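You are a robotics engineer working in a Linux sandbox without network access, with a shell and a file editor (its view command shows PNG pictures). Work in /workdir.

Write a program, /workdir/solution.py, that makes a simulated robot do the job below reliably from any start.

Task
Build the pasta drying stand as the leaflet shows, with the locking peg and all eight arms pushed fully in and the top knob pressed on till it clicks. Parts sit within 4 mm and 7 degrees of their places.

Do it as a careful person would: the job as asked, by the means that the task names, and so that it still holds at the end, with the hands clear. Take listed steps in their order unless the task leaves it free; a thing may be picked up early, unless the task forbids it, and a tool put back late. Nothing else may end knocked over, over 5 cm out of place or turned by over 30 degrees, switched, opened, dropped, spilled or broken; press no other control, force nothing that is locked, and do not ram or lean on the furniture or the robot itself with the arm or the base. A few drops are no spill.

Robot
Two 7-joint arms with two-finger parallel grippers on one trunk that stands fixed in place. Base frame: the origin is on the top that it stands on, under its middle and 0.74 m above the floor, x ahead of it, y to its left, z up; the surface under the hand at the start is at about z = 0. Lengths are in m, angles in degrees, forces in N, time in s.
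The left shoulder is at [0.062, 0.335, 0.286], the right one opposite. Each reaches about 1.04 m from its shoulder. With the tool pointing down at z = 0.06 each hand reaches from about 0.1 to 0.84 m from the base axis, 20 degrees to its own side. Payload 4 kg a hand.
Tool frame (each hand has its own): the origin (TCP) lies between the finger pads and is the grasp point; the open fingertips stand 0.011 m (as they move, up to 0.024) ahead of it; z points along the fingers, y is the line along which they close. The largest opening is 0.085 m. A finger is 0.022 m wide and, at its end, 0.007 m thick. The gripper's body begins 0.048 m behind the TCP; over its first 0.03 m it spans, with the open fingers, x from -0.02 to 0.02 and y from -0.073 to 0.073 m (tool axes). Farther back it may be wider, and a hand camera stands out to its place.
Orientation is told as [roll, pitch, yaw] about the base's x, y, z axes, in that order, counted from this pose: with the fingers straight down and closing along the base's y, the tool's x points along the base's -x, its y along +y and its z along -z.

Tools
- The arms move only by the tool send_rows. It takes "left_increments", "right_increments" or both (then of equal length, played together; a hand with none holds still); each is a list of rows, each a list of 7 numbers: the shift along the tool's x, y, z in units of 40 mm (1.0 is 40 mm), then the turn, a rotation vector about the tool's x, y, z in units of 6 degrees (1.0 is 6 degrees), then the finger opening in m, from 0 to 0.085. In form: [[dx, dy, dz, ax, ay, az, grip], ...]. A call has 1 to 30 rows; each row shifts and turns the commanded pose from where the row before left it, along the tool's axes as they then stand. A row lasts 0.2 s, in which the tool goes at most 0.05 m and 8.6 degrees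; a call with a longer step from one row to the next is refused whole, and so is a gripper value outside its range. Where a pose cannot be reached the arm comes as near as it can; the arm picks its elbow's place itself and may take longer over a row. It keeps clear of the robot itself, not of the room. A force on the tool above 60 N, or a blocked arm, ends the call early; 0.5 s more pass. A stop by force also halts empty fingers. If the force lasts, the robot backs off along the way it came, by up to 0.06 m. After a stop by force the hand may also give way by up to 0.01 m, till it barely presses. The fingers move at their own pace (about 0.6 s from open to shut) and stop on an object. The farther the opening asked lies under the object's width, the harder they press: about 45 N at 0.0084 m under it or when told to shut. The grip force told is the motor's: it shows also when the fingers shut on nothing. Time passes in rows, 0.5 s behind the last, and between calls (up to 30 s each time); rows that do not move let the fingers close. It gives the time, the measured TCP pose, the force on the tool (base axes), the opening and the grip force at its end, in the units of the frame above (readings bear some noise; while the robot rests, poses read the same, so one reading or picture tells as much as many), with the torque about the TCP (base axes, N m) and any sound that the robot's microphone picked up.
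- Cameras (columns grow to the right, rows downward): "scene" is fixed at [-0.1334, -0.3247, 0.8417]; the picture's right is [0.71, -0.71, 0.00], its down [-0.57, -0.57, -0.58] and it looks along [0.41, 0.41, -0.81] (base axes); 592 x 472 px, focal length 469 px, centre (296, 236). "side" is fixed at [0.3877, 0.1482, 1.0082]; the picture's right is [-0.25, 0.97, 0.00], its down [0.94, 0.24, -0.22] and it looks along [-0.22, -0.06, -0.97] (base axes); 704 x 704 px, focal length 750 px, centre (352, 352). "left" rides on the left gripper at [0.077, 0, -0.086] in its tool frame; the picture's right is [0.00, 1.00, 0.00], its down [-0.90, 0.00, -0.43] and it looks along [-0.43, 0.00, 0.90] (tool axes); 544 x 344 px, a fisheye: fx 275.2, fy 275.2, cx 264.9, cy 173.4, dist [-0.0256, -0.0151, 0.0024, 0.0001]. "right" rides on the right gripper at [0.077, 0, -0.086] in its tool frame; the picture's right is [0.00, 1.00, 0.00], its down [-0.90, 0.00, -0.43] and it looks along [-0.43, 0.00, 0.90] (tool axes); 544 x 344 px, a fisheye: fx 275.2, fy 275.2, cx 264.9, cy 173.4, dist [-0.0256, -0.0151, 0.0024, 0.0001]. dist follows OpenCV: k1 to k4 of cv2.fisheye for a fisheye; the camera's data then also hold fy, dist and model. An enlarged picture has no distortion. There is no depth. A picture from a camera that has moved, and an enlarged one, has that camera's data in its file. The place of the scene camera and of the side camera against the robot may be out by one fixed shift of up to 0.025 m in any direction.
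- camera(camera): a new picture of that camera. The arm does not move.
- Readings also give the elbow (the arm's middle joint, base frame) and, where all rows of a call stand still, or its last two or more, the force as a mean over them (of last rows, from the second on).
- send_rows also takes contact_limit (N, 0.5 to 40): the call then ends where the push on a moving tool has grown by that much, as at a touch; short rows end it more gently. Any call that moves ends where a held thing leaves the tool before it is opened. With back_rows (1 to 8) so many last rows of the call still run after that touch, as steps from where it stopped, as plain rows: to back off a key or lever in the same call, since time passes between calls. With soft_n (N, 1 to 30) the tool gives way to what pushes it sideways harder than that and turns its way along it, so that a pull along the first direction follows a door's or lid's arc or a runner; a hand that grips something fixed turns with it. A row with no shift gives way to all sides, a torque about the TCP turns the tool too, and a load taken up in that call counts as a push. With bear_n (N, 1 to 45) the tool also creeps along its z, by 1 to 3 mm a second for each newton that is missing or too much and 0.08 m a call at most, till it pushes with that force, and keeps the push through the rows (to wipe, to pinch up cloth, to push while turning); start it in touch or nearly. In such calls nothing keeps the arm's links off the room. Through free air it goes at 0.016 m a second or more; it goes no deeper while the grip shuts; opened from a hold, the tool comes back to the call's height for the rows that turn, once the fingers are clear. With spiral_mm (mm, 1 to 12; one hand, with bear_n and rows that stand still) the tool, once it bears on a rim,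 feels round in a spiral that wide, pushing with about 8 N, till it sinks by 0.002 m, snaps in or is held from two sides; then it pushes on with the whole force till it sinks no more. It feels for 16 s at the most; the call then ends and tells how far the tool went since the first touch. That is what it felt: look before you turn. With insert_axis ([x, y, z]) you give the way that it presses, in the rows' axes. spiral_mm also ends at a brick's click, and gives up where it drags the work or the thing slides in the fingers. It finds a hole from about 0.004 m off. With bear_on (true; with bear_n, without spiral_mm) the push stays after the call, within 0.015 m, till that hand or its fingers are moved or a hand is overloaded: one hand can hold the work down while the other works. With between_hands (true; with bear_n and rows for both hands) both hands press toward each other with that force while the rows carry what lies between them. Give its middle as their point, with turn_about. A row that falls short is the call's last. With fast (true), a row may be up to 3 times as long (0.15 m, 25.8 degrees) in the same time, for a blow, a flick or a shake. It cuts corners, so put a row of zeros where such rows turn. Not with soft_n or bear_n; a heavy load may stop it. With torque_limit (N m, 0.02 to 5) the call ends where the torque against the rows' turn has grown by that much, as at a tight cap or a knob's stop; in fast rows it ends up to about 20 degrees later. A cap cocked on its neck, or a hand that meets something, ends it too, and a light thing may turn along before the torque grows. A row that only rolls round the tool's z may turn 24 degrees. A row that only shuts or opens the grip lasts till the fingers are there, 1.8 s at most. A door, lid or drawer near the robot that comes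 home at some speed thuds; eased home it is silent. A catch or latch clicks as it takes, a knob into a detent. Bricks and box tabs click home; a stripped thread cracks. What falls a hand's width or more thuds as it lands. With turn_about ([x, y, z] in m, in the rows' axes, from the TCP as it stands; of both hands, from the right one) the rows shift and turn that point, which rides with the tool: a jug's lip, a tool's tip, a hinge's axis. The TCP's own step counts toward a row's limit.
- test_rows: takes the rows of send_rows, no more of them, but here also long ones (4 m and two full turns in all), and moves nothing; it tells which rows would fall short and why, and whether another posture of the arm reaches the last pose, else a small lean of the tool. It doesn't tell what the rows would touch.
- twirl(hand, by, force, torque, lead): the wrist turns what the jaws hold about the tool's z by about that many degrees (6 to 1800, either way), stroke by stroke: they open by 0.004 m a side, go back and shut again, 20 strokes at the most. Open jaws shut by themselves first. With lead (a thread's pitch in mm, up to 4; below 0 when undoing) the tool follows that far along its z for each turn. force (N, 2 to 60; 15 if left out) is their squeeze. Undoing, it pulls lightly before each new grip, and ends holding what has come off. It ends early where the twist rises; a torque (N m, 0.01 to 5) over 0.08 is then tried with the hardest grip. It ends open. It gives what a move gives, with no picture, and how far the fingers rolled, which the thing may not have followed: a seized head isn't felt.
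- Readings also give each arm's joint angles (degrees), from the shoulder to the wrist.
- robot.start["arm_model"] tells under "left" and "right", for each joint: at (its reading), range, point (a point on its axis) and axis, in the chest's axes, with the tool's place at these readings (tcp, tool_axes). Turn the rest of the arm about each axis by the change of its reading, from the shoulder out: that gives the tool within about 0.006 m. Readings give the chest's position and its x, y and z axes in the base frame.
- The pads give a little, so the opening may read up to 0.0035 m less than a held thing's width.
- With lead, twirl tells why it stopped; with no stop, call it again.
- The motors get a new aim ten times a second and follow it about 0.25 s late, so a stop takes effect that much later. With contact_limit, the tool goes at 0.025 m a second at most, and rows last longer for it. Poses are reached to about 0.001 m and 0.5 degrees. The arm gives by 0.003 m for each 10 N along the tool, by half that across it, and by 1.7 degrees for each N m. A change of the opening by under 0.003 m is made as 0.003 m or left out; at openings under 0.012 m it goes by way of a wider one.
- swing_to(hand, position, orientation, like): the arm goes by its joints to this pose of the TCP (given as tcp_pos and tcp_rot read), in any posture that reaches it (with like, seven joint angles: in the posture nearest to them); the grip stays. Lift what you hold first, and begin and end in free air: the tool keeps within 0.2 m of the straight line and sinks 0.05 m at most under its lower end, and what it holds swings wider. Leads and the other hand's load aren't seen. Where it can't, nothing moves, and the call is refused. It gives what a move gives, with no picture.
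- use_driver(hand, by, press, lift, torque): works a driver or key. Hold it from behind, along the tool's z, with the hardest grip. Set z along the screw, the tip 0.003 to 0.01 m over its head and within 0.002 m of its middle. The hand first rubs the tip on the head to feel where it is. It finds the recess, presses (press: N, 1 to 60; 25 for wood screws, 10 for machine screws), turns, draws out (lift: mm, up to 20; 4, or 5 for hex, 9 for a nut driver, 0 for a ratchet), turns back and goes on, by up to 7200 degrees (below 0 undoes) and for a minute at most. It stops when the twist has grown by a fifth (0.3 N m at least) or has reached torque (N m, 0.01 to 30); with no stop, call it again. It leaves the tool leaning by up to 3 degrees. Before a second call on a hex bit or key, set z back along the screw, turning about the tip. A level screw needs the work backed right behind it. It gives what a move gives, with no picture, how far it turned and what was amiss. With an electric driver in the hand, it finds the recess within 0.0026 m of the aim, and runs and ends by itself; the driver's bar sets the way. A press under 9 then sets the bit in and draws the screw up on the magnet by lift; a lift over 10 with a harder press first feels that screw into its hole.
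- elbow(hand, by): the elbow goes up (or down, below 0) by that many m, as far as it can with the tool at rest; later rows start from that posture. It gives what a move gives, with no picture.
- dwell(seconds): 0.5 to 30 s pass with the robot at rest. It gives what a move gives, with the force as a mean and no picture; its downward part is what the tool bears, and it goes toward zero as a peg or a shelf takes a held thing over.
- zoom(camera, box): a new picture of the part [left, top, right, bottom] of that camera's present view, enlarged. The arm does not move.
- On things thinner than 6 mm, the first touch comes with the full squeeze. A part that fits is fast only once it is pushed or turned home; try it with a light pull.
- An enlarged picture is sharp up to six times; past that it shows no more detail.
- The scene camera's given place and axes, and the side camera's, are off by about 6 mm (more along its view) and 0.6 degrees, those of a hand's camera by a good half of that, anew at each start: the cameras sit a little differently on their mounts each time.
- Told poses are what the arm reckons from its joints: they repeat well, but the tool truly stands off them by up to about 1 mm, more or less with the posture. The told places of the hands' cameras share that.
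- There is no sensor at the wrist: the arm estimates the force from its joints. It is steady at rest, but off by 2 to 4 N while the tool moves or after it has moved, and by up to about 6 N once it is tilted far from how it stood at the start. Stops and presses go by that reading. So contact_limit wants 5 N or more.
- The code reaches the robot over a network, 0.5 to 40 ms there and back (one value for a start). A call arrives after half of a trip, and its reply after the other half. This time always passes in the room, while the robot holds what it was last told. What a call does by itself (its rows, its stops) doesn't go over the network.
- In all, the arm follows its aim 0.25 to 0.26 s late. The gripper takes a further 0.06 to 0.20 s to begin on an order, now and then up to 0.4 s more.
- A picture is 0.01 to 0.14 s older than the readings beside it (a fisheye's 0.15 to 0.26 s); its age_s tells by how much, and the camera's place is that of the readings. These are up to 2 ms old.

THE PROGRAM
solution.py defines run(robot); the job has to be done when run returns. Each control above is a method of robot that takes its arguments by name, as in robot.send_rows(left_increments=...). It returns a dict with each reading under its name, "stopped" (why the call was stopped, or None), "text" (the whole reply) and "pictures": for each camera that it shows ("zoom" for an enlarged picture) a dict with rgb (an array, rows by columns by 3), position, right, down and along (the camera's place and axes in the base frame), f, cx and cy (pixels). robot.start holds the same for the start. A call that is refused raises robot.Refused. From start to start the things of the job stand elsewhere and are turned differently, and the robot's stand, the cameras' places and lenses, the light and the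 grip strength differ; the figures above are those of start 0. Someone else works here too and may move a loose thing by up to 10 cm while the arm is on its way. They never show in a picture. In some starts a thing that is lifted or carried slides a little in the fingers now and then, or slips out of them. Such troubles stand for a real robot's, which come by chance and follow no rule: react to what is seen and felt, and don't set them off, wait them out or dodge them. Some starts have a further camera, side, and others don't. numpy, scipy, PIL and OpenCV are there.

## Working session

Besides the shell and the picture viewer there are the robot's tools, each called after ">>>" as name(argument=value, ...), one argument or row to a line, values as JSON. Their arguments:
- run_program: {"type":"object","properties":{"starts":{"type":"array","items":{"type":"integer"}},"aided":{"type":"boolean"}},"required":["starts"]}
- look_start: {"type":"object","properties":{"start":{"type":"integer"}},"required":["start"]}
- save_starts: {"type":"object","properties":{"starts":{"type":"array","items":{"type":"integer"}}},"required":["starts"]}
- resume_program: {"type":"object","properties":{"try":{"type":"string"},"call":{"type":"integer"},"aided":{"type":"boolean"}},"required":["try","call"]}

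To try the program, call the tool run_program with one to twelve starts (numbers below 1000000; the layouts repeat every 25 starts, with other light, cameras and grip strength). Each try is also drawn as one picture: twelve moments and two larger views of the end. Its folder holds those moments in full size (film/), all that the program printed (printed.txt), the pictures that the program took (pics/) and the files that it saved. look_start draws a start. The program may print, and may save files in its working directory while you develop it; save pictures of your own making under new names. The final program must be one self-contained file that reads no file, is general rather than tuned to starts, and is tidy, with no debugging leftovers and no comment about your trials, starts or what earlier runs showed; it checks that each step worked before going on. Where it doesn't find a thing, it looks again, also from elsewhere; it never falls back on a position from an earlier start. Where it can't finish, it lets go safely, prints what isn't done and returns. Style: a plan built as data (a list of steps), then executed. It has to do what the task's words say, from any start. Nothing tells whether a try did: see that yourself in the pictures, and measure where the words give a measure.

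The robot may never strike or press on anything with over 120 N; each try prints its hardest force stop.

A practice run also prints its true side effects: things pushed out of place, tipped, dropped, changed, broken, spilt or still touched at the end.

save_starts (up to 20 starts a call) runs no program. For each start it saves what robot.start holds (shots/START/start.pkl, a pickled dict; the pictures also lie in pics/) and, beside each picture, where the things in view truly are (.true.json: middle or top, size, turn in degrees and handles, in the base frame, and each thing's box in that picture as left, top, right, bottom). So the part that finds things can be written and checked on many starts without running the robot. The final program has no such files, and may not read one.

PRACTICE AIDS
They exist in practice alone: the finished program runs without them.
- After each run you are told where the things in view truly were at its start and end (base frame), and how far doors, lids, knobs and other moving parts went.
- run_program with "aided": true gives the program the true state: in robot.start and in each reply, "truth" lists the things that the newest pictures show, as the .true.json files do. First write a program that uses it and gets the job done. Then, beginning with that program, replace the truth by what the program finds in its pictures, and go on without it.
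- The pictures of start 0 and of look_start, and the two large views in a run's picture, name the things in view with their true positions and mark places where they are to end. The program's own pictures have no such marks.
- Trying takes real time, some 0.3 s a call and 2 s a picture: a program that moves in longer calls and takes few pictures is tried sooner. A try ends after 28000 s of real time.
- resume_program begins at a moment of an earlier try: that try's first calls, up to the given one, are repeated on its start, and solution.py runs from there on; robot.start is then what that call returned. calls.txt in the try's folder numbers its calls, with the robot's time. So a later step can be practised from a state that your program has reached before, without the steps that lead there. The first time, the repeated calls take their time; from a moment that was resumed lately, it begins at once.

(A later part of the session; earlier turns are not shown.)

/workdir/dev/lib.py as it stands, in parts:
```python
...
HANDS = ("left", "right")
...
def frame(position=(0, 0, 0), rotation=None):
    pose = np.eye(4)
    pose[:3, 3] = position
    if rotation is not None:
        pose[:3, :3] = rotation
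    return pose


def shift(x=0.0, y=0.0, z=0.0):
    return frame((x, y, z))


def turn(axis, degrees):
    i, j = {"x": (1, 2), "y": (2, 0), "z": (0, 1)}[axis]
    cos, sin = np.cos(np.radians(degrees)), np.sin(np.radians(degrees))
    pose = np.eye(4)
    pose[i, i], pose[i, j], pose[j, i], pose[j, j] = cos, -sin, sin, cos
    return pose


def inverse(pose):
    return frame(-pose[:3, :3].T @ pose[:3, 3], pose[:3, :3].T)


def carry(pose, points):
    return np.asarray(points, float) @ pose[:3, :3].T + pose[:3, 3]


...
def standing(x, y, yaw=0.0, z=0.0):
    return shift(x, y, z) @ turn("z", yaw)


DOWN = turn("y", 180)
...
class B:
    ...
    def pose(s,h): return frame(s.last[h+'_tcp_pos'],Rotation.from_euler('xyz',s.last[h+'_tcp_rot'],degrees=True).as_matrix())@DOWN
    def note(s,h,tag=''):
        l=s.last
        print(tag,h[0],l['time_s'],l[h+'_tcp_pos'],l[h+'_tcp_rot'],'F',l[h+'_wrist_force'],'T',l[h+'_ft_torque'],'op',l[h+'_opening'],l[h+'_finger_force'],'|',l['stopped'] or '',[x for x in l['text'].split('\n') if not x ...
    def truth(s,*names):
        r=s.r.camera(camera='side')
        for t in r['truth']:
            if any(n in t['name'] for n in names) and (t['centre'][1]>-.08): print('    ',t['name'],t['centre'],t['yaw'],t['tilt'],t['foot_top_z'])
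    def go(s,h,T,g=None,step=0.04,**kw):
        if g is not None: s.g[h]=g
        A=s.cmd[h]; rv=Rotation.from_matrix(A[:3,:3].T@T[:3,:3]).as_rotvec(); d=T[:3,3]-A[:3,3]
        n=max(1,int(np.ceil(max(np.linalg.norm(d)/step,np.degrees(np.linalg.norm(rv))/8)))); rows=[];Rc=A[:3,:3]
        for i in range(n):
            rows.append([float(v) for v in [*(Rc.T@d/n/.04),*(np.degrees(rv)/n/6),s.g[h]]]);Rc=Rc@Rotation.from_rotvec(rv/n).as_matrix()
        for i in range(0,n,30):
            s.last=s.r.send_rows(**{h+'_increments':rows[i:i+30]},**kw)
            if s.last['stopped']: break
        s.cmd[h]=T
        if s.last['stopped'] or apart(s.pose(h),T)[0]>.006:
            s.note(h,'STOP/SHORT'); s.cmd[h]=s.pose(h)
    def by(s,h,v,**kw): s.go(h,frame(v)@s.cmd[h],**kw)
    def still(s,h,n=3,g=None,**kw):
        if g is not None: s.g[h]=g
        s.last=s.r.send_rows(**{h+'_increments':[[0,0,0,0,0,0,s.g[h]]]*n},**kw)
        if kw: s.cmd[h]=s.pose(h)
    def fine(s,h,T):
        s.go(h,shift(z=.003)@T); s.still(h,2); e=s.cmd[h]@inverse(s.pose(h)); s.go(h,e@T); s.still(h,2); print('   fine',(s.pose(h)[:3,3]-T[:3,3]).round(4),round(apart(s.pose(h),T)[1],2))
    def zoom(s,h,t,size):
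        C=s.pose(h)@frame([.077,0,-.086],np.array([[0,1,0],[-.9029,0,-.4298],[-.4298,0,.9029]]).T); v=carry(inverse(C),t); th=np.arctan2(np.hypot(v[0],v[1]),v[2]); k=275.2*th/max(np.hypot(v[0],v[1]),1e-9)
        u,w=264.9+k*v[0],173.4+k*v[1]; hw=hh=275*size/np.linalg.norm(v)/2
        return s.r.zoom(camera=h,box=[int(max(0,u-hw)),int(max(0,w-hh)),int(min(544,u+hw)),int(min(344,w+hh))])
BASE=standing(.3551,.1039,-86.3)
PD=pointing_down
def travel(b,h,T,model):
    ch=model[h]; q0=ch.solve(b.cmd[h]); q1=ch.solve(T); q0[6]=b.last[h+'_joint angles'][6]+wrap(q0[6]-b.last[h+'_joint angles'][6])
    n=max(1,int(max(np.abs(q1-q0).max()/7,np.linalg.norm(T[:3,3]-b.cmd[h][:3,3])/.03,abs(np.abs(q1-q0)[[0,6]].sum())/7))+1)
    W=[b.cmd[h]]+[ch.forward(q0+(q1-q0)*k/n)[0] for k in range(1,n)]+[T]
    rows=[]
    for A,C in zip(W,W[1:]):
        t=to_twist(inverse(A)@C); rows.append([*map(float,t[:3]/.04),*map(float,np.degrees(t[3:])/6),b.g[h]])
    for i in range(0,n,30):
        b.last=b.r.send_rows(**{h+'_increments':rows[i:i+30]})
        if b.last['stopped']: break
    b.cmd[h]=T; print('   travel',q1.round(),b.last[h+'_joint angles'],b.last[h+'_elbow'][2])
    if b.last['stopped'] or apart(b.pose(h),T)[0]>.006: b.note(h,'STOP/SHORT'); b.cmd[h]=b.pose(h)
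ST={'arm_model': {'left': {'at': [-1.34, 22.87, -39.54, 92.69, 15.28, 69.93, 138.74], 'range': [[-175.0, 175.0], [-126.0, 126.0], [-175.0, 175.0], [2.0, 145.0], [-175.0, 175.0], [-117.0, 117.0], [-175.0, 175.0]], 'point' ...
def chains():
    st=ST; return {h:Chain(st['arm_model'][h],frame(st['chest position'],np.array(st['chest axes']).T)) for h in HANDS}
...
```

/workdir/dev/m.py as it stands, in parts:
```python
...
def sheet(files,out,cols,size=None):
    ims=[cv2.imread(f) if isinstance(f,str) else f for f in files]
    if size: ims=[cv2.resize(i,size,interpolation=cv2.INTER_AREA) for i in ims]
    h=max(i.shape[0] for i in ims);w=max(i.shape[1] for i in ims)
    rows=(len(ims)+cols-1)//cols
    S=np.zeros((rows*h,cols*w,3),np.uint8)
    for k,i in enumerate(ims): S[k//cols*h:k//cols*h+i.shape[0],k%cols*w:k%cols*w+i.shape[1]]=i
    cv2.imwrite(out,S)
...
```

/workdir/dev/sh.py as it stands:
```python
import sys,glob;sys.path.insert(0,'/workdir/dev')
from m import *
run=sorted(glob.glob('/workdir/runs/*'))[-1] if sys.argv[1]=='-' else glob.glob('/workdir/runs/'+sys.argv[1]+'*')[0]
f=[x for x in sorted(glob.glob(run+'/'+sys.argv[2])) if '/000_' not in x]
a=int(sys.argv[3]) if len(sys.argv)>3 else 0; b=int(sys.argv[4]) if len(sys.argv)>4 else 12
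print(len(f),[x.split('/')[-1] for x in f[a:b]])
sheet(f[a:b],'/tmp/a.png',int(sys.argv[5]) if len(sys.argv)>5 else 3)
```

>>> run_program(
  starts=[1],
  aided=true,
)

```text
start 1: the program ran to its end; ended at 81 s after 47 calls; force stops 0; side effects: pt peg is still touched; picture: runs/009_start1/film.png
truly, at the start (base frame, m): marble base middle [0.355, 0.104, 0.034], turned -86.0 degrees; tall post middle [0.441, 0.228, 0.087], turned -63.0 degrees; locking peg middle [0.32, -0.336, 0.021], turned -152.0 degrees; square hub middle [0.223, 0.235, 0.014], turned -85.0 degrees; drying arm middle [0.198, -0.111, 0.021], turned -152.0 degrees; drying arm middle [0.213, -0.139, 0.021], turned -152.0 degrees; drying arm middle [0.228, -0.168, 0.021], turned -152.0 degrees; drying arm middle [0.243, -0.196, 0.021], turned -152.0 degrees; square hub middle [0.247, 0.333, 0.014], turned -118.0 degrees; drying arm middle [0.258, -0.224, 0.021], turned -152.0 degrees; drying arm middle [0.273, -0.252, 0.021], turned -152.0 degrees; drying arm middle [0.288, -0.281, 0.021], turned -152.0 degrees; drying arm middle [0.303, -0.309, 0.021], turned -152.0 degrees; short post middle [0.33, 0.343, 0.043], turned -105.0 degrees; noodle wand middle [0.394, 0.36, 0.062], turned -96.0 degrees; top knob middle [0.318, 0.259, 0.014], turned -80.0 degrees
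truly, at the end (base frame, m): marble base middle [0.355, 0.104, 0.034], turned -86.0 degrees; tall post middle [0.355, 0.105, 0.111], turned -86.0 degrees; locking peg middle [0.358, 0.05, 0.053], turned -86.0 degrees; square hub middle [0.223, 0.235, 0.014], turned -85.0 degrees; drying arm middle [0.198, -0.111, 0.021], turned -152.0 degrees; drying arm middle [0.213, -0.139, 0.021], turned -152.0 degrees; drying arm middle [0.228, -0.168, 0.021], turned -152.0 degrees; drying arm middle [0.243, -0.196, 0.021], turned -152.0 degrees; square hub middle [0.247, 0.333, 0.014], turned -118.0 degrees; drying arm middle [0.258, -0.224, 0.021], turned -152.0 degrees; drying arm middle [0.273, -0.252, 0.021], turned -152.0 degrees; drying arm middle [0.288, -0.281, 0.021], turned -152.0 degrees; drying arm middle [0.303, -0.309, 0.021], turned -152.0 degrees; short post middle [0.33, 0.343, 0.043], turned -105.0 degrees; noodle wand middle [0.394, 0.36, 0.062], turned -96.0 degrees; top knob middle [0.318, 0.259, 0.014], turned -80.0 degrees
   travel [15. 14.  0. 96.  0. 70. 49.] [3.1, 14.3, -15.1, 95.7, 4.1, 70.4, 45.0] 0.6939
   fine [-0.0001 -0.0001  0.0001] 0.24
STOP/SHORT l 26.9 [0.3555, 0.1044, 0.1794] [-0.1, 0.3, 93.3] F [0.7, -1.4, 0.8] T [0.21, 0.15, 0.07] op 0.016 28.5 | stopped in row 19 (left hand): the force on the tool changed by as much as was asked; the commanded pose now lies on the row's line, as far along as the tool got 
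down l 26.9 [0.3555, 0.1044, 0.1794] [-0.1, 0.3, 93.3] F [0.7, -1.4, 0.8] T [0.21, 0.15, 0.07] op 0.016 28.5 | stopped in row 19 (left hand): the force on the tool changed by as much as was asked; the commanded pose now lies on the row's line, as far along as the tool got 
bear l 43.8 [0.3554, 0.1054, 0.1787] [-0.1, 0.6, 94.4] F [1.0, -4.3, 5.1] T [-0.14, 0.07, 0.0] op 0.016 28.5 |  ['the left tool went since the first touch: [-0.0002, 0.0013, -0.0006]']
     marble base [0.355, 0.104, 0.034] -86.0 0 [0.0, 0.068]
     tall post [0.355, 0.104, 0.111] -86.0 0 [0.024, 0.197]
   travel [ -0.   0.   0. 108.   0.  72.  90.] [-11.0, 1.0, -10.7, 107.5, 0.5, 71.7, 90.7] 0.707
   travel [   0.   12.    0.  131.    4.   41. -155.] [11.1, 12.2, 13.1, 131.2, -0.8, 41.4, -149.6] 0.697
grip r 64.0 [0.3133, -0.3403, 0.0373] [0.3, 5.1, 28.1] F [0.0, 1.9, -0.1] T [-0.31, 0.01, 0.12] op 0.0097 28.3 |  
   travel [  33.   46.    0.   80.  -10.   83. -115.] [27.1, 47.0, -11.6, 79.1, -3.2, 82.7, -120.8] 0.5728
   fine [-0.0001  0.0003  0.0003] 0.03
in r 74.8 [0.3682, 0.0276, 0.067] [30.1, 4.4, 96.2] F [-0.5, -0.2, -0.8] T [-0.08, 0.29, 0.39] op 0.0097 29.1 |  
in r 76.8 [0.3678, 0.0325, 0.0666] [30.1, 4.3, 96.2] F [-0.2, -0.1, -0.7] T [-0.12, 0.35, 0.28] op 0.0097 29.0 |  
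in r 78.9 [0.3672, 0.0375, 0.0665] [30.1, 4.3, 96.2] F [-0.6, 1.2, -0.9] T [-0.38, 0.26, 0.34] op 0.0097 28.8 |  
in r 80.9 [0.3667, 0.0423, 0.0668] [30.1, 4.3, 96.2] F [0.3, 0.2, -1.3] T [-0.31, 0.38, 0.18] op 0.0097 28.5 |  
     marble base [0.355, 0.104, 0.034] -86.0 0 [0.0, 0.068]
     locking peg [0.358, 0.05, 0.053] -86.0 30 [0.041, 0.064]
```

```bash
cd /workdir; head -n 8 runs/009*/printed.txt | cut -c1-330;  python3 dev/sh.py - 'pics/*[tm].png' 0 6
```

```text
   travel [15. 14.  0. 96.  0. 70. 49.] [3.1, 14.3, -15.1, 95.7, 4.1, 70.4, 45.0] 0.6939
   fine [-0.0001 -0.0001  0.0001] 0.24
STOP/SHORT l 26.9 [0.3555, 0.1044, 0.1794] [-0.1, 0.3, 93.3] F [0.7, -1.4, 0.8] T [0.21, 0.15, 0.07] op 0.016 28.5 | stopped in row 19 (left hand): the force on the tool changed by as much as was asked; the commanded pose now lies on the row's line, as far along as the tool got 
down l 26.9 [0.3555, 0.1044, 0.1794] [-0.1, 0.3, 93.3] F [0.7, -1.4, 0.8] T [0.21, 0.15, 0.07] op 0.016 28.5 | stopped in row 19 (left hand): the force on the tool changed by as much as was asked; the commanded pose now lies on the row's line, as far along as the tool got 
bear l 43.8 [0.3554, 0.1054, 0.1787] [-0.1, 0.6, 94.4] F [1.0, -4.3, 5.1] T [-0.14, 0.07, 0.0] op 0.016 28.5 |  ['the left tool went since the first touch: [-0.0002, 0.0013, -0.0006]']
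     marble base [0.355, 0.104, 0.034] -86.0 0 [0.0, 0.068]
     tall post [0.355, 0.104, 0.111] -86.0 0 [0.024, 0.197]
   travel [ -0.   0.   0. 108.   0.  72.  90.] [-11.0, 1.0, -10.7, 107.5, 0.5, 71.7, 90.7] 0.707
5 ['022_zoom.png', '036_right.png', '039_right.png', '046_zoom.png', '057_zoom.png']
```

View /tmp/a.png

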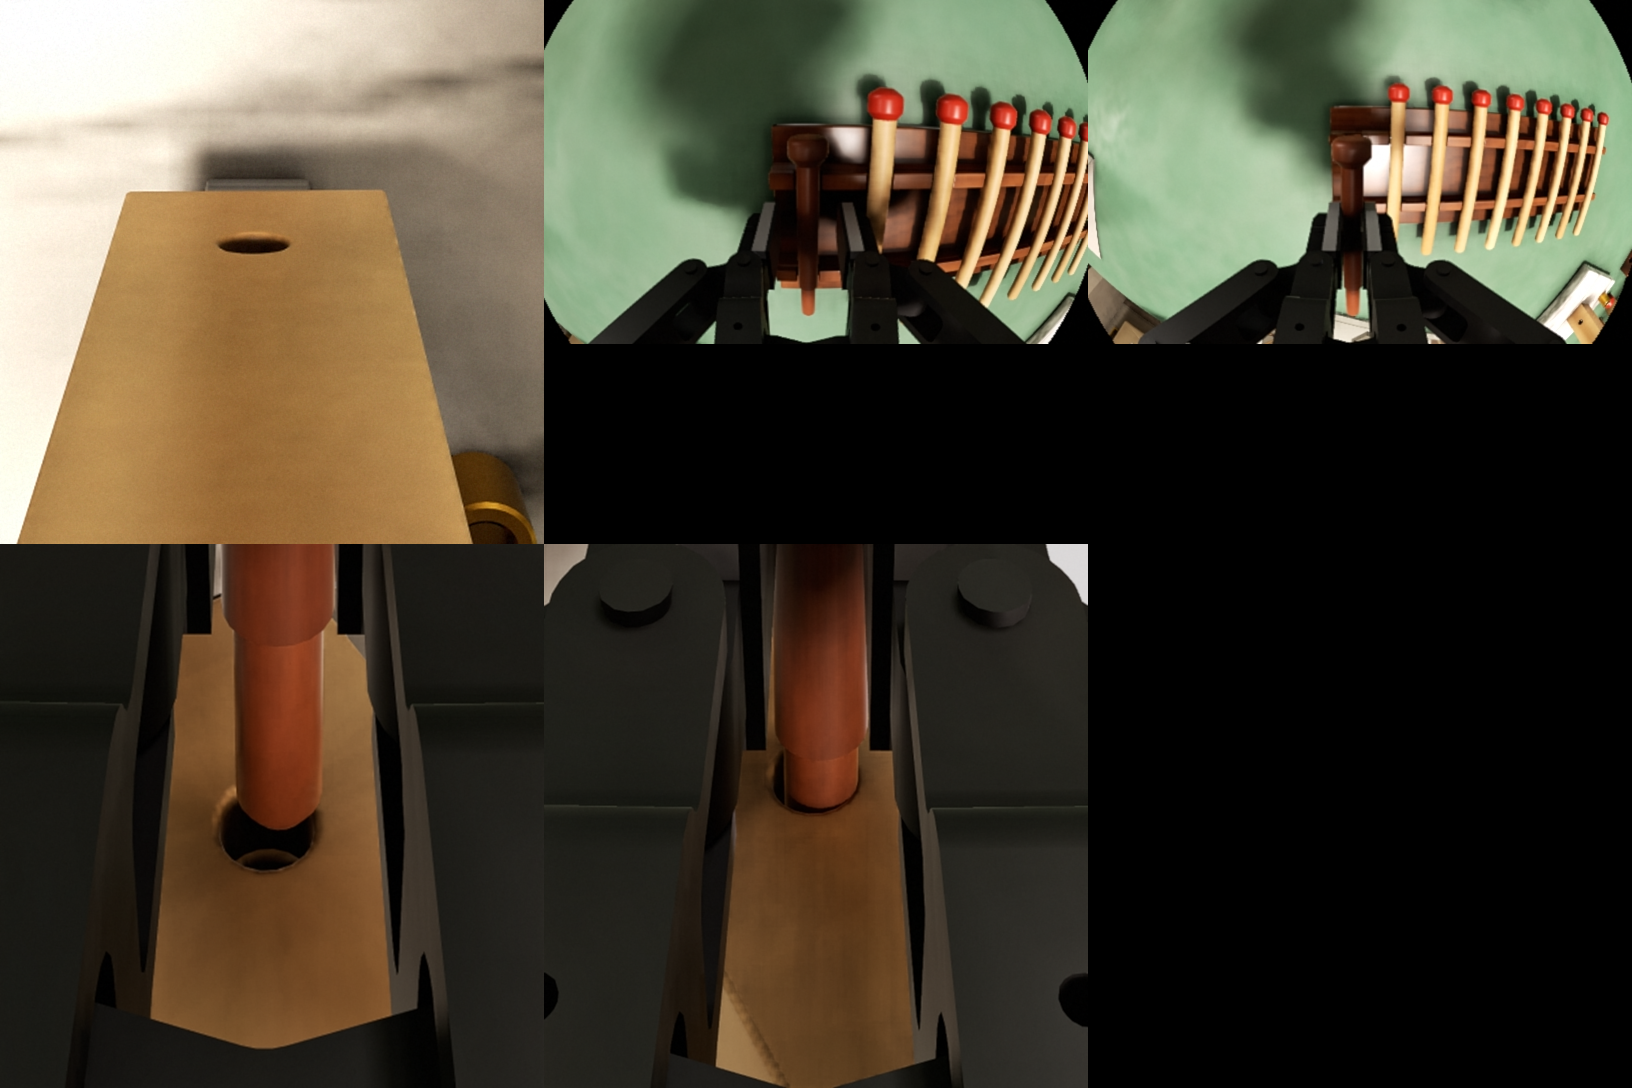

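```bash
cd /workdir; cp dev/lib.py solution.py; cat >> solution.py <<'E'
def run(robot):
    b=B(robot); h='right'; M=chains(); b.last=robot.dwell(seconds=.5); b.g[h]=0; b.cmd={h:b.pose(h) for h in HANDS}; b.g['left']=.05
    for i in range(6):
        b.by(h,-BASE[:3,0]*.003,step=.0015,contact_limit=5); b.still(h,3); b.note(h,'in'); b.truth('peg','base')
    b.zoom(h,carry(BASE,[.019,0,.053]),.05)
    b.still(h,3,.03); b.go(h,b.cmd[h]@shift(z=-.03)); b.by(h,BASE[:3,0]*.1+[0,0,.05]); b.truth('peg','base')
    h='left'
    y=-85+180
    b.g[h]=.08; travel(b,h,PD([.2473,.3326,.25],-118+180,15),M); G=PD([.2473,.3336,.014],-118+90,15)@shift(z=-.008); travel(b,h,shift(z=.2)@G,M); b.go(h,G,step=.02); b.still(h,5,0); b.note(h,'grip')
    b.by(h,[0,0,.03],step=.005); b.by(h,[0,0,.22],step=.02)
    T=PD([.3551,.1039,.197+.014+.003],-86.3+180,15)@shift(z=-.008)
    travel(b,h,shift(z=.04)@T,M); b.fine(h,T); b.zoom(h,[.3551,.1039,.21],.08)
    b.by(h,[0,0,-.055],step=.003,contact_limit=6); b.note(h,'down'); b.truth('hub')
E
tail -3 runs/009*/calls.txt
```

```text
45 80.9 s send_rows
46 81.0 s zoom
47 81.0 s camera
```

>>> resume_program(
  try="009_start1",
  call=47,
  aided=true,
)

```text
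start 1: the program ran to its end; ended at 138 s after 40 calls; force stops 0; side effects: pt hub2 is still touched; picture: runs/010_start1/film.png
truly, at the start (base frame, m): marble base middle [0.355, 0.104, 0.034], turned -86.0 degrees; tall post middle [0.441, 0.228, 0.087], turned -63.0 degrees; locking peg middle [0.32, -0.336, 0.021], turned -152.0 degrees; square hub middle [0.223, 0.235, 0.014], turned -85.0 degrees; drying arm middle [0.198, -0.111, 0.021], turned -152.0 degrees; drying arm middle [0.213, -0.139, 0.021], turned -152.0 degrees; drying arm middle [0.228, -0.168, 0.021], turned -152.0 degrees; drying arm middle [0.243, -0.196, 0.021], turned -152.0 degrees; square hub middle [0.247, 0.333, 0.014], turned -118.0 degrees; drying arm middle [0.258, -0.224, 0.021], turned -152.0 degrees; drying arm middle [0.273, -0.252, 0.021], turned -152.0 degrees; drying arm middle [0.288, -0.281, 0.021], turned -152.0 degrees; drying arm middle [0.303, -0.309, 0.021], turned -152.0 degrees; short post middle [0.33, 0.343, 0.043], turned -105.0 degrees; noodle wand middle [0.394, 0.36, 0.062], turned -96.0 degrees; top knob middle [0.318, 0.259, 0.014], turned -80.0 degrees
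truly, at the end (base frame, m): marble base middle [0.355, 0.104, 0.034], turned -86.0 degrees; tall post middle [0.355, 0.104, 0.111], turned -86.0 degrees; locking peg middle [0.357, 0.057, 0.05], turned -89.0 degrees; square hub middle [0.223, 0.235, 0.014], turned -85.0 degrees; drying arm middle [0.198, -0.111, 0.021], turned -152.0 degrees; drying arm middle [0.213, -0.139, 0.021], turned -152.0 degrees; drying arm middle [0.228, -0.168, 0.021], turned -152.0 degrees; drying arm middle [0.243, -0.196, 0.021], turned -152.0 degrees; square hub middle [0.355, 0.104, 0.163], turned 4.0 degrees; drying arm middle [0.258, -0.224, 0.021], turned -152.0 degrees; drying arm middle [0.273, -0.252, 0.021], turned -152.0 degrees; drying arm middle [0.288, -0.281, 0.021], turned -152.0 degrees; drying arm middle [0.303, -0.309, 0.021], turned -152.0 degrees; short post middle [0.33, 0.343, 0.043], turned -105.0 degrees; noodle wand middle [0.394, 0.36, 0.062], turned -96.0 degrees; top knob middle [0.318, 0.259, 0.014], turned -80.0 degrees
 0.05, 0.0667] [29.8, 4.3, 96.3] F [1.1, 0.0, -0.5] T [-0.21, 0.47, 0.18] op 0.0097 29.1 |  
     marble base [0.355, 0.104, 0.034] -86.0 0 [0.0, 0.068]
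     locking peg [0.358, 0.058, 0.053] -86.0 29 [0.041, 0.064]
STOP/SHORT r 93.0 [0.3664, 0.0501, 0.0667] [29.9, 4.5, 96.4] F [1.0, -0.1, -0.6] T [-0.23, 0.48, 0.2] op 0.0097 28.5 | stopped in row 3 (right hand): the force on the tool changed by as much as was asked; the commanded pose now lies on the row's line, as far along as the tool got 
in r 94.1 [0.3664, 0.0501, 0.0667] [29.9, 4.5, 96.4] F [1.0, 0.0, -0.8] T [-0.2, 0.49, 0.18] op 0.0097 28.7 |  
     marble base [0.355, 0.104, 0.034] -86.0 0 [0.0, 0.068]
     locking peg [0.358, 0.058, 0.053] -86.0 30 [0.041, 0.064]
STOP/SHORT r 95.6 [0.3664, 0.0501, 0.0667] [29.9, 4.5, 96.4] F [1.1, -0.3, -0.9] T [-0.2, 0.48, 0.2] op 0.0097 28.7 | stopped in row 3 (right hand): the force on the tool changed by as much as was asked; the commanded pose now lies on the row's line, as far along as the tool got 
in r 96.7 [0.3664, 0.0501, 0.0668] [29.9, 4.5, 96.4] F [1.1, 0.2, -0.5] T [-0.2, 0.47, 0.21] op 0.0097 28.8 |  
     marble base [0.355, 0.104, 0.034] -86.0 0 [0.0, 0.068]
     locking peg [0.358, 0.058, 0.053] -86.0 30 [0.041, 0.064]
     marble base [0.355, 0.104, 0.034] -86.0 0 [0.0, 0.068]
     locking peg [0.357, 0.057, 0.05] -88.0 30 [0.035, 0.064]
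   travel [-18.  -5.   0. 125. -11.  71. 141.] [-18.5, -5.0, 0.0, 124.8, -11.0, 71.4, 141.1] 0.705
   travel [   7.    1.    0.  125.    6.   68. -162.] [-8.7, 1.8, -16.9, 124.5, 6.3, 68.1, -163.3] 0.706
grip l 117.6 [0.249, 0.3325, 0.0218] [0.2, 15.1, -28.1] F [-0.2, -0.9, 0.8] T [0.03, 0.0, -0.1] op 0.058 29.4 |  
   travel [ 26.   6.   0. 111. -16.  56.  68.] [23.3, 6.2, -3.2, 111.1, -15.2, 56.0, 67.9] 0.7039
   fine [ 0.0003 -0.0007 -0.0001] 0.16
STOP/SHORT l 138.2 [0.3555, 0.1054, 0.1708] [0.1, 14.9, 93.6] F [0.2, -0.7, 2.4] T [0.25, 0.07, 0.05] op 0.058 28.3 | stopped in row 19 (left hand): the force on the tool changed by as much as was asked; the commanded pose now lies on the row's line, as far along as the tool got 
down l 138.2 [0.3555, 0.1054, 0.1708] [0.1, 14.9, 93.6] F [0.2, -0.7, 2.4] T [0.25, 0.07, 0.05] op 0.058 28.3 | stopped in row 19 (left hand): the force on the tool changed by as much as was asked; the commanded pose now lies on the row's line, as far along as the tool got 
     square hub [0.223, 0.235, 0.014] -85.0 0 [0.0, 0.028]
     square hub [0.355, 0.104, 0.163] 4.0 0 [0.149, 0.177]
```

```bash
cd /workdir; cp dev/lib.py solution.py; cat >> solution.py <<'E'
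def run(robot):
    b=B(robot); h='right'; M=chains(); b.last=robot.dwell(seconds=.5); b.g[h]=0; b.cmd={h:b.pose(h) for h in HANDS}; b.g['left']=.07
    h='left'
    G=BASE@shift(0,0,.11)@turn('y',-50)@DOWN@shift(z=-.004)@turn('z',180)
    travel(b,h,G@shift(z=-.1),M); b.go(h,G,step=.02); b.still(h,5,0); b.note(h,'hold'); robot.camera(camera='scene')
    h='right'
    b.by(h,-BASE[:3,0]*.015,step=.0015,contact_limit=5)
    for i in range(6):
        b.by(h,-BASE[:3,0]*.002,step=.001); b.still(h,3); b.note(h,'in'); print('     ',b.last['left_wrist_force']); b.truth('peg','base')
        if b.last['right_wrist_force'][1]<-35: break
    b.zoom(h,carry(BASE,[.019,0,.053]),.05)
    b.go(h,b.pose(h)); b.by(h,BASE[:3,0]*.003); 
    b.still(h,3,.03); b.go(h,b.cmd[h]@shift(z=-.03)); b.by(h,BASE[:3,0]*.1+[0,0,.05]); b.truth('peg','base')
E
```

```text
(no output)
```

>>> resume_program(
  try="009_start1",
  call=47,
  aided=true,
)

```text
start 1: the program ran to its end; ended at 109 s after 31 calls; force stops 0; side effects: pt post is still touched; picture: runs/011_start1/film.png
truly, at the start (base frame, m): marble base middle [0.355, 0.104, 0.034], turned -86.0 degrees; tall post middle [0.441, 0.228, 0.087], turned -63.0 degrees; locking peg middle [0.32, -0.336, 0.021], turned -152.0 degrees; square hub middle [0.223, 0.235, 0.014], turned -85.0 degrees; drying arm middle [0.198, -0.111, 0.021], turned -152.0 degrees; drying arm middle [0.213, -0.139, 0.021], turned -152.0 degrees; drying arm middle [0.228, -0.168, 0.021], turned -152.0 degrees; drying arm middle [0.243, -0.196, 0.021], turned -152.0 degrees; square hub middle [0.247, 0.333, 0.014], turned -118.0 degrees; drying arm middle [0.258, -0.224, 0.021], turned -152.0 degrees; drying arm middle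 [0.273, -0.252, 0.021], turned -152.0 degrees; drying arm middle [0.288, -0.281, 0.021], turned -152.0 degrees; drying arm middle [0.303, -0.309, 0.021], turned -152.0 degrees; short post middle [0.33, 0.343, 0.043], turned -105.0 degrees; noodle wand middle [0.394, 0.36, 0.062], turned -96.0 degrees; top knob middle [0.318, 0.259, 0.014], turned -80.0 degrees
truly, at the end (base frame, m): marble base middle [0.355, 0.107, 0.034], turned -86.0 degrees; tall post middle [0.355, 0.106, 0.111], turned -86.0 degrees; locking peg middle [0.358, 0.059, 0.05], turned -87.0 degrees; square hub middle [0.223, 0.235, 0.014], turned -85.0 degrees; drying arm middle [0.198, -0.111, 0.021], turned -152.0 degrees; drying arm middle [0.213, -0.139, 0.021], turned -152.0 degrees; drying arm middle [0.228, -0.168, 0.021], turned -152.0 degrees; drying arm middle [0.243, -0.196, 0.021], turned -152.0 degrees; square hub middle [0.247, 0.333, 0.014], turned -118.0 degrees; drying arm middle [0.258, -0.224, 0.021], turned -152.0 degrees; drying arm middle [0.273, -0.252, 0.021], turned -152.0 degrees; drying arm middle [0.288, -0.281, 0.021], turned -152.0 degrees; drying arm middle [0.303, -0.309, 0.021], turned -152.0 degrees; short post middle [0.33, 0.343, 0.043], turned -105.0 degrees; noodle wand middle [0.394, 0.36, 0.062], turned -96.0 degrees; top knob middle [0.318, 0.259, 0.014], turned -80.0 degrees
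   travel [-18.  25.   0. 134. -61.  58. 156.] [-29.8, 25.9, -14.6, 133.7, -57.9, 52.5, 151.8] 0.665
hold l 88.8 [0.3546, 0.1078, 0.1116] [0.0, 50.1, 93.5] F [0.2, -1.2, 0.4] T [0.03, 0.19, 0.1] op 0.0397 28.4 |  
STOP/SHORT r 90.9 [0.3665, 0.0499, 0.0662] [30.2, 4.4, 96.2] F [0.5, -1.1, -0.9] T [-0.07, 0.28, 0.08] op 0.0097 28.7 | stopped in row 8 (right hand): the force on the tool changed by as much as was asked; the commanded pose now lies on the row's line, as far along as the tool got 
in r 93.0 [0.3667, 0.05, 0.0663] [30.2, 4.5, 96.3] F [0.2, -4.6, 0.6] T [-0.07, 0.29, 0.12] op 0.0097 28.8 |  
      [0.0, -1.0, 0.3]
     marble base [0.355, 0.104, 0.034] -86.0 0 [0.0, 0.068]
     locking peg [0.358, 0.058, 0.052] -86.0 30 [0.041, 0.064]
in r 95.1 [0.3667, 0.0501, 0.0662] [30.3, 4.6, 96.3] F [0.8, -8.1, 1.0] T [-0.07, 0.29, 0.14] op 0.0097 28.8 |  
      [0.2, -1.9, 0.6]
     marble base [0.355, 0.104, 0.034] -86.0 0 [0.0, 0.068]
     locking peg [0.358, 0.058, 0.052] -86.0 30 [0.04, 0.064]
in r 97.2 [0.3668, 0.0504, 0.0661] [30.3, 4.8, 96.4] F [0.5, -10.9, 1.4] T [-0.11, 0.3, 0.2] op 0.0097 28.8 |  
      [0.1, -0.7, -0.2]
     marble base [0.355, 0.105, 0.034] -86.0 0 [0.0, 0.068]
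     locking peg [0.358, 0.058, 0.052] -86.0 30 [0.04, 0.064]
STOP/SHORT r 98.1 [0.3667, 0.0505, 0.0661] [30.4, 4.8, 96.4] F [-0.7, -13.2, 2.3] T [-0.05, 0.25, 0.21] op 0.0097 28.4 |  
in r 99.2 [0.3668, 0.0506, 0.066] [30.4, 4.9, 96.4] F [-0.3, -12.9, 2.1] T [-0.07, 0.25, 0.21] op 0.0097 28.3 |  
      [-1.7, 2.1, -1.1]
     marble base [0.355, 0.105, 0.034] -86.0 0 [0.0, 0.068]
     locking peg [0.358, 0.058, 0.052] -86.0 30 [0.04, 0.064]
in r 101.3 [0.3671, 0.0517, 0.0656] [30.4, 5.0, 96.4] F [-1.0, -13.6, 2.9] T [-0.39, 0.1, 0.4] op 0.0097 28.8 |  
      [-1.3, 2.8, -0.8]
     marble base [0.355, 0.106, 0.034] -86.0 0 [0.0, 0.068]
     locking peg [0.358, 0.059, 0.052] -86.0 29 [0.04, 0.063]
in r 103.4 [0.3673, 0.0525, 0.0657] [30.4, 5.2, 96.4] F [-0.3, -16.1, 1.7] T [-0.31, 0.27, 0.34] op 0.0097 28.5 |  
      [-1.0, 4.5, -0.5]
     marble base [0.355, 0.107, 0.034] -86.0 0 [0.0, 0.068]
     locking peg [0.359, 0.06, 0.052] -86.0 30 [0.04, 0.064]
STOP/SHORT r 107.3 [0.3819, 0.0611, 0.0924] [29.9, 4.6, 96.5] F [-0.2, 1.8, -0.8] T [-0.19, 0.2, 0.24] op 0.0304 0.1 |  
     marble base [0.355, 0.107, 0.034] -86.0 0 [0.0, 0.068]
     locking peg [0.358, 0.059, 0.05] -87.0 30 [0.035, 0.064]
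```

```bash
cd /workdir; head -n 12 runs/011*/printed.txt | cut -c1-260
```

```text
   travel [-18.  25.   0. 134. -61.  58. 156.] [-29.8, 25.9, -14.6, 133.7, -57.9, 52.5, 151.8] 0.665
hold l 88.8 [0.3546, 0.1078, 0.1116] [0.0, 50.1, 93.5] F [0.2, -1.2, 0.4] T [0.03, 0.19, 0.1] op 0.0397 28.4 |  
STOP/SHORT r 90.9 [0.3665, 0.0499, 0.0662] [30.2, 4.4, 96.2] F [0.5, -1.1, -0.9] T [-0.07, 0.28, 0.08] op 0.0097 28.7 | stopped in row 8 (right hand): the force on the tool changed by as much as was asked; the commanded pose now lies on the row's line, as far 
in r 93.0 [0.3667, 0.05, 0.0663] [30.2, 4.5, 96.3] F [0.2, -4.6, 0.6] T [-0.07, 0.29, 0.12] op 0.0097 28.8 |  
      [0.0, -1.0, 0.3]
     marble base [0.355, 0.104, 0.034] -86.0 0 [0.0, 0.068]
     locking peg [0.358, 0.058, 0.052] -86.0 30 [0.041, 0.064]
in r 95.1 [0.3667, 0.0501, 0.0662] [30.3, 4.6, 96.3] F [0.8, -8.1, 1.0] T [-0.07, 0.29, 0.14] op 0.0097 28.8 |  
      [0.2, -1.9, 0.6]
     marble base [0.355, 0.104, 0.034] -86.0 0 [0.0, 0.068]
     locking peg [0.358, 0.058, 0.052] -86.0 30 [0.04, 0.064]
in r 97.2 [0.3668, 0.0504, 0.0661] [30.3, 4.8, 96.4] F [0.5, -10.9, 1.4] T [-0.11, 0.3, 0.2] op 0.0097 28.8 |  
```

```bash
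cd /workdir; tail -2 runs/010*/calls.txt; cp dev/lib.py solution.py; cat >> solution.py <<'E'
def run(robot):
    b=B(robot); h='left'; M=chains(); b.last=robot.dwell(seconds=.5); b.cmd={h:b.pose(h) for h in HANDS}; b.g['right']=.028
    b.still(h,4,.08); b.go(h,b.cmd[h]@shift(z=-.06)); b.by(h,[0,.1,0])
    G=BASE@shift(0,0,.11)@turn('y',-60)@DOWN@shift(z=-.004)@turn('z',180); b.g[h]=.06
    travel(b,h,G@shift(z=-.1),M); b.go(h,G,step=.02); b.still(h,5,0)
    h='right'
    arm=standing(.303,-.309,28,.0205)@shift(0.0009,0)
    G=arm@shift(-.005)@turn('y',5)@DOWN@shift(z=-.016)
    travel(b,h,shift(z=.1)@G,M); b.go(h,G,step=.02); b.still(h,5,0); b.note(h,'grip')
    b.by(h,[0,0,.03],step=.005); b.by(h,[0,0,.15],step=.02); robot.camera(camera=h)
    T=BASE@shift(.029+.0705+.004,0,.163)@turn('z',180)@inverse(arm)@G
    travel(b,h,frame(BASE[:3,0]*.05+[0,0,.03])@T,M); b.fine(h,T); b.zoom(h,carry(BASE,[.029,0,.163]),.05); robot.camera(camera='scene')
    b.by(h,-BASE[:3,0]*.035,step=.0015,contact_limit=5); b.truth('arm','base')
    for i in range(6):
        b.by(h,-BASE[:3,0]*.002,step=.001); b.still(h,3); b.note(h,'in'); b.truth('arm')
        if b.last['right_wrist_force'][1]<-35: break
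    b.zoom(h,carry(BASE,[.029,0,.163]),.05)
    b.go(h,b.pose(h)); b.still(h,3,.03); b.go(h,b.cmd[h]@shift(z=-.04)); b.truth('arm','base')
E
sed -i "s/if b.last\['stopped'\] or apart(b.pose(h),T)/if b.last['stopped'] or apart(b.pose(h),T)/; s/if s.last\['stopped'\] or apart(s.pose(h),T)\[0\]>.006/if s.last['stopped'] or apart(s.pose(h),T)[0]>.02/" solution.py dev/lib.py
```

```text
86 138.2 s send_rows
87 138.2 s camera
```

>>> resume_program(
  try="010_start1",
  call=87,
  aided=true,
)

```text
start 1: the program ran to its end; ended at 189 s after 45 calls; force stops 0; side effects: pt post is still touched; picture: runs/012_start1/film.png
truly, at the start (base frame, m): marble base middle [0.355, 0.104, 0.034], turned -86.0 degrees; tall post middle [0.441, 0.228, 0.087], turned -63.0 degrees; locking peg middle [0.32, -0.336, 0.021], turned -152.0 degrees; square hub middle [0.223, 0.235, 0.014], turned -85.0 degrees; drying arm middle [0.198, -0.111, 0.021], turned -152.0 degrees; drying arm middle [0.213, -0.139, 0.021], turned -152.0 degrees; drying arm middle [0.228, -0.168, 0.021], turned -152.0 degrees; drying arm middle [0.243, -0.196, 0.021], turned -152.0 degrees; square hub middle [0.247, 0.333, 0.014], turned -118.0 degrees; drying arm middle [0.258, -0.224, 0.021], turned -152.0 degrees; drying arm middle [0.273, -0.252, 0.021], turned -152.0 degrees; drying arm middle [0.288, -0.281, 0.021], turned -152.0 degrees; drying arm middle [0.303, -0.309, 0.021], turned -152.0 degrees; short post middle [0.33, 0.343, 0.043], turned -105.0 degrees; noodle wand middle [0.394, 0.36, 0.062], turned -96.0 degrees; top knob middle [0.318, 0.259, 0.014], turned -80.0 degrees
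truly, at the end (base frame, m): marble base middle [0.355, 0.105, 0.034], turned -86.0 degrees; tall post middle [0.355, 0.105, 0.111], turned -86.0 degrees; locking peg middle [0.357, 0.057, 0.051], turned -89.0 degrees; square hub middle [0.223, 0.235, 0.014], turned -85.0 degrees; drying arm middle [0.198, -0.111, 0.021], turned -152.0 degrees; drying arm middle [0.213, -0.139, 0.021], turned -152.0 degrees; drying arm middle [0.228, -0.168, 0.021], turned -152.0 degrees; drying arm middle [0.243, -0.196, 0.021], turned -152.0 degrees; square hub middle [0.355, 0.106, 0.163], turned 4.0 degrees; drying arm middle [0.258, -0.224, 0.021], turned -152.0 degrees; drying arm middle [0.273, -0.252, 0.021], turned -152.0 degrees; drying arm middle [0.288, -0.28, 0.021], turned -152.0 degrees; drying arm middle [0.361, 0.025, 0.161], turned -86.0 degrees; short post middle [0.33, 0.343, 0.043], turned -105.0 degrees; noodle wand middle [0.394, 0.36, 0.062], turned -96.0 degrees; top knob middle [0.318, 0.259, 0.014], turned -80.0 degrees
   travel [-26.  36.   0. 134. -63.  64. 170.] [-23.0, 35.7, 3.9, 134.4, -63.6, 66.0, 171.0] 0.6271
   travel [   7.   11.    0.  133.    3.   41. -161.] [19.3, 10.9, 15.0, 133.2, -1.7, 41.0, -155.3] 0.699
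grip r 157.2 [0.3003, -0.3102, 0.0373] [0.0, 5.0, 28.0] F [0.0, 0.3, 0.4] T [-0.13, 0.14, 0.08] op 0.0097 29.1 |  
   travel [  45.   22.    0.   98.    4.   63. -133.] [40.1, 22.3, -6.4, 98.0, 6.8, 63.3, -135.9] 0.675
   fine [-0.0003  0.0009 -0.    ] 0.3
STOP/SHORT r 173.2 [0.3603, 0.0213, 0.179] [0.0, 5.0, 94.0] F [-1.3, -0.9, 0.7] T [0.18, -0.15, 0.03] op 0.0097 28.9 | stopped in row 20 (right hand): the force on the tool changed by as much as was asked; the commanded pose now lies on the row's line, as far along as the tool got 
     marble base [0.355, 0.104, 0.034] -86.0 0 [0.0, 0.068]
     drying arm [0.36, 0.025, 0.163] -86.0 0 [0.155, 0.17]
in r 175.3 [0.3605, 0.0218, 0.1793] [0.0, 5.1, 94.0] F [-1.5, -3.7, 1.7] T [0.18, -0.15, 0.04] op 0.0097 28.7 |  
     drying arm [0.36, 0.025, 0.163] -86.0 0 [0.155, 0.171]
in r 177.4 [0.3604, 0.0221, 0.1792] [0.0, 5.1, 93.9] F [-1.4, -6.0, 3.6] T [0.22, -0.16, 0.04] op 0.0097 28.7 |  
     drying arm [0.36, 0.026, 0.163] -86.0 0 [0.156, 0.171]
in r 179.5 [0.3606, 0.0227, 0.1798] [0.0, 5.2, 93.9] F [-1.5, -8.8, 4.6] T [0.22, -0.15, 0.07] op 0.0097 29.3 |  
     drying arm [0.36, 0.026, 0.164] -86.0 0 [0.156, 0.171]
in r 181.6 [0.3608, 0.0228, 0.1799] [0.1, 5.4, 93.9] F [-1.7, -11.0, 4.7] T [0.19, -0.13, 0.09] op 0.0097 29.2 |  
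     drying arm [0.361, 0.026, 0.164] -86.0 0 [0.156, 0.171]
in r 183.7 [0.3606, 0.0234, 0.1797] [0.1, 5.6, 93.8] F [-1.8, -13.7, 5.1] T [0.12, -0.21, 0.1] op 0.0097 28.6 |  
     drying arm [0.361, 0.027, 0.164] -86.0 0 [0.156, 0.171]
in r 185.8 [0.361, 0.0243, 0.1796] [0.2, 5.7, 93.8] F [-2.4, -16.2, 5.1] T [0.07, -0.23, 0.14] op 0.0097 29.0 |  
     drying arm [0.361, 0.027, 0.164] -86.0 1 [0.156, 0.172]
     marble base [0.355, 0.105, 0.034] -86.0 0 [0.0, 0.068]
     drying arm [0.361, 0.025, 0.161] -86.0 3 [0.15, 0.172]
```

```bash
cd /workdir; head -n 10 runs/012*/printed.txt | cut -c1-260; python3 dev/sh.py - 'pics/*[tme].png' 0 0 2>/dev/null;  python3 -c "
import sys;sys.path.insert(0,'dev')
from m import *
f=[x for x in sorted(glob.glob('runs/012*/pics/*.png')) if 'side' not in x and '/000' not in x];print([x[-14:] for x in f])
sheet(f[-4:],'/tmp/a.png',4)"
```

```text
   travel [-26.  36.   0. 134. -63.  64. 170.] [-23.0, 35.7, 3.9, 134.4, -63.6, 66.0, 171.0] 0.6271
   travel [   7.   11.    0.  133.    3.   41. -161.] [19.3, 10.9, 15.0, 133.2, -1.7, 41.0, -155.3] 0.699
grip r 157.2 [0.3003, -0.3102, 0.0373] [0.0, 5.0, 28.0] F [0.0, 0.3, 0.4] T [-0.13, 0.14, 0.08] op 0.0097 29.1 |  
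   travel [  45.   22.    0.   98.    4.   63. -133.] [40.1, 22.3, -6.4, 98.0, 6.8, 63.3, -135.9] 0.675
   fine [-0.0003  0.0009 -0.    ] 0.3
STOP/SHORT r 173.2 [0.3603, 0.0213, 0.179] [0.0, 5.0, 94.0] F [-1.3, -0.9, 0.7] T [0.18, -0.15, 0.03] op 0.0097 28.9 | stopped in row 20 (right hand): the force on the tool changed by as much as was asked; the commanded pose now lies on the row's line, as far 
     marble base [0.355, 0.104, 0.034] -86.0 0 [0.0, 0.068]
     drying arm [0.36, 0.025, 0.163] -86.0 0 [0.155, 0.17]
in r 175.3 [0.3605, 0.0218, 0.1793] [0.0, 5.1, 94.0] F [-1.5, -3.7, 1.7] T [0.18, -0.15, 0.04] op 0.0097 28.7 |  
     drying arm [0.36, 0.025, 0.163] -86.0 0 [0.155, 0.171]
13 []
['/124_right.png', 's/131_zoom.png', '/132_scene.png', 's/154_zoom.png']
```

View /tmp/a.png

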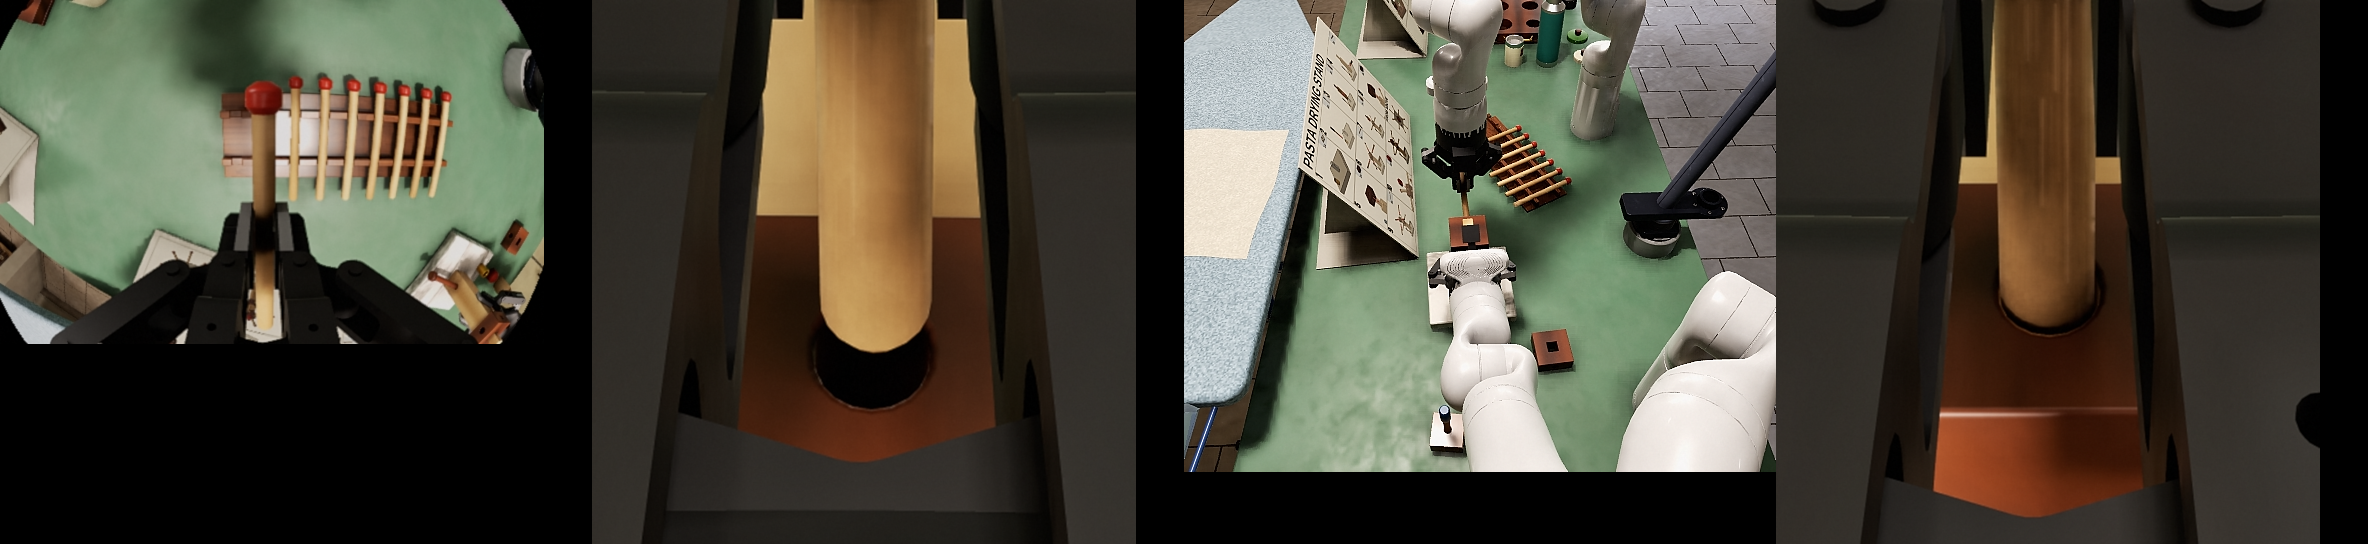

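```bash
cd /workdir; tail -7 runs/012*/calls.txt | tr '\n' ';'; tail -9 runs/011*/calls.txt| tr '\n' ';'; cp dev/lib.py solution.py; cat >> solution.py <<'E'
def run(robot):
    b=B(robot); h='right'; b.last=robot.dwell(seconds=.5); b.cmd={h:b.pose(h) for h in HANDS}; b.g={h:0 for h in HANDS}
    for i in range(12):
        b.cmd[h]=b.pose(h); b.by(h,-BASE[:3,0]*.004,step=.001); b.still(h,3); l=b.last
        print(l['right_tcp_pos'],l['right_wrist_force'],l['left_wrist_force'],l['stopped'],[x for x in l['text'].split('\n') if 'sound' in x or 'click' in x])
        if b.last['right_wrist_force'][1]<-40: break
    b.truth('arm','peg','tall')
    for i in range(20):
        if b.last['right_wrist_force'][1]>-3: break
        b.cmd[h]=b.pose(h); b.by(h,BASE[:3,0]*.002,step=.001)
    b.still(h,3,.03); b.cmd[h]=b.pose(h); b.go(h,b.cmd[h]@shift(z=-.03)); b.truth('arm','peg','tall')
E
```

```text
126 185.8 s send_rows;127 185.8 s camera;128 185.8 s zoom;129 186.6 s send_rows;130 187.9 s send_rows;131 188.8 s send_rows;132 188.8 s camera;70 103.4 s send_rows;71 103.5 s camera;72 103.5 s zoom;73 104.2 s send_rows;74 105.0 s send_rows;75 106.5 s send_rows;76 107.3 s send_rows;77 108.5 s send_rows;78 108.5 s camera;
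```

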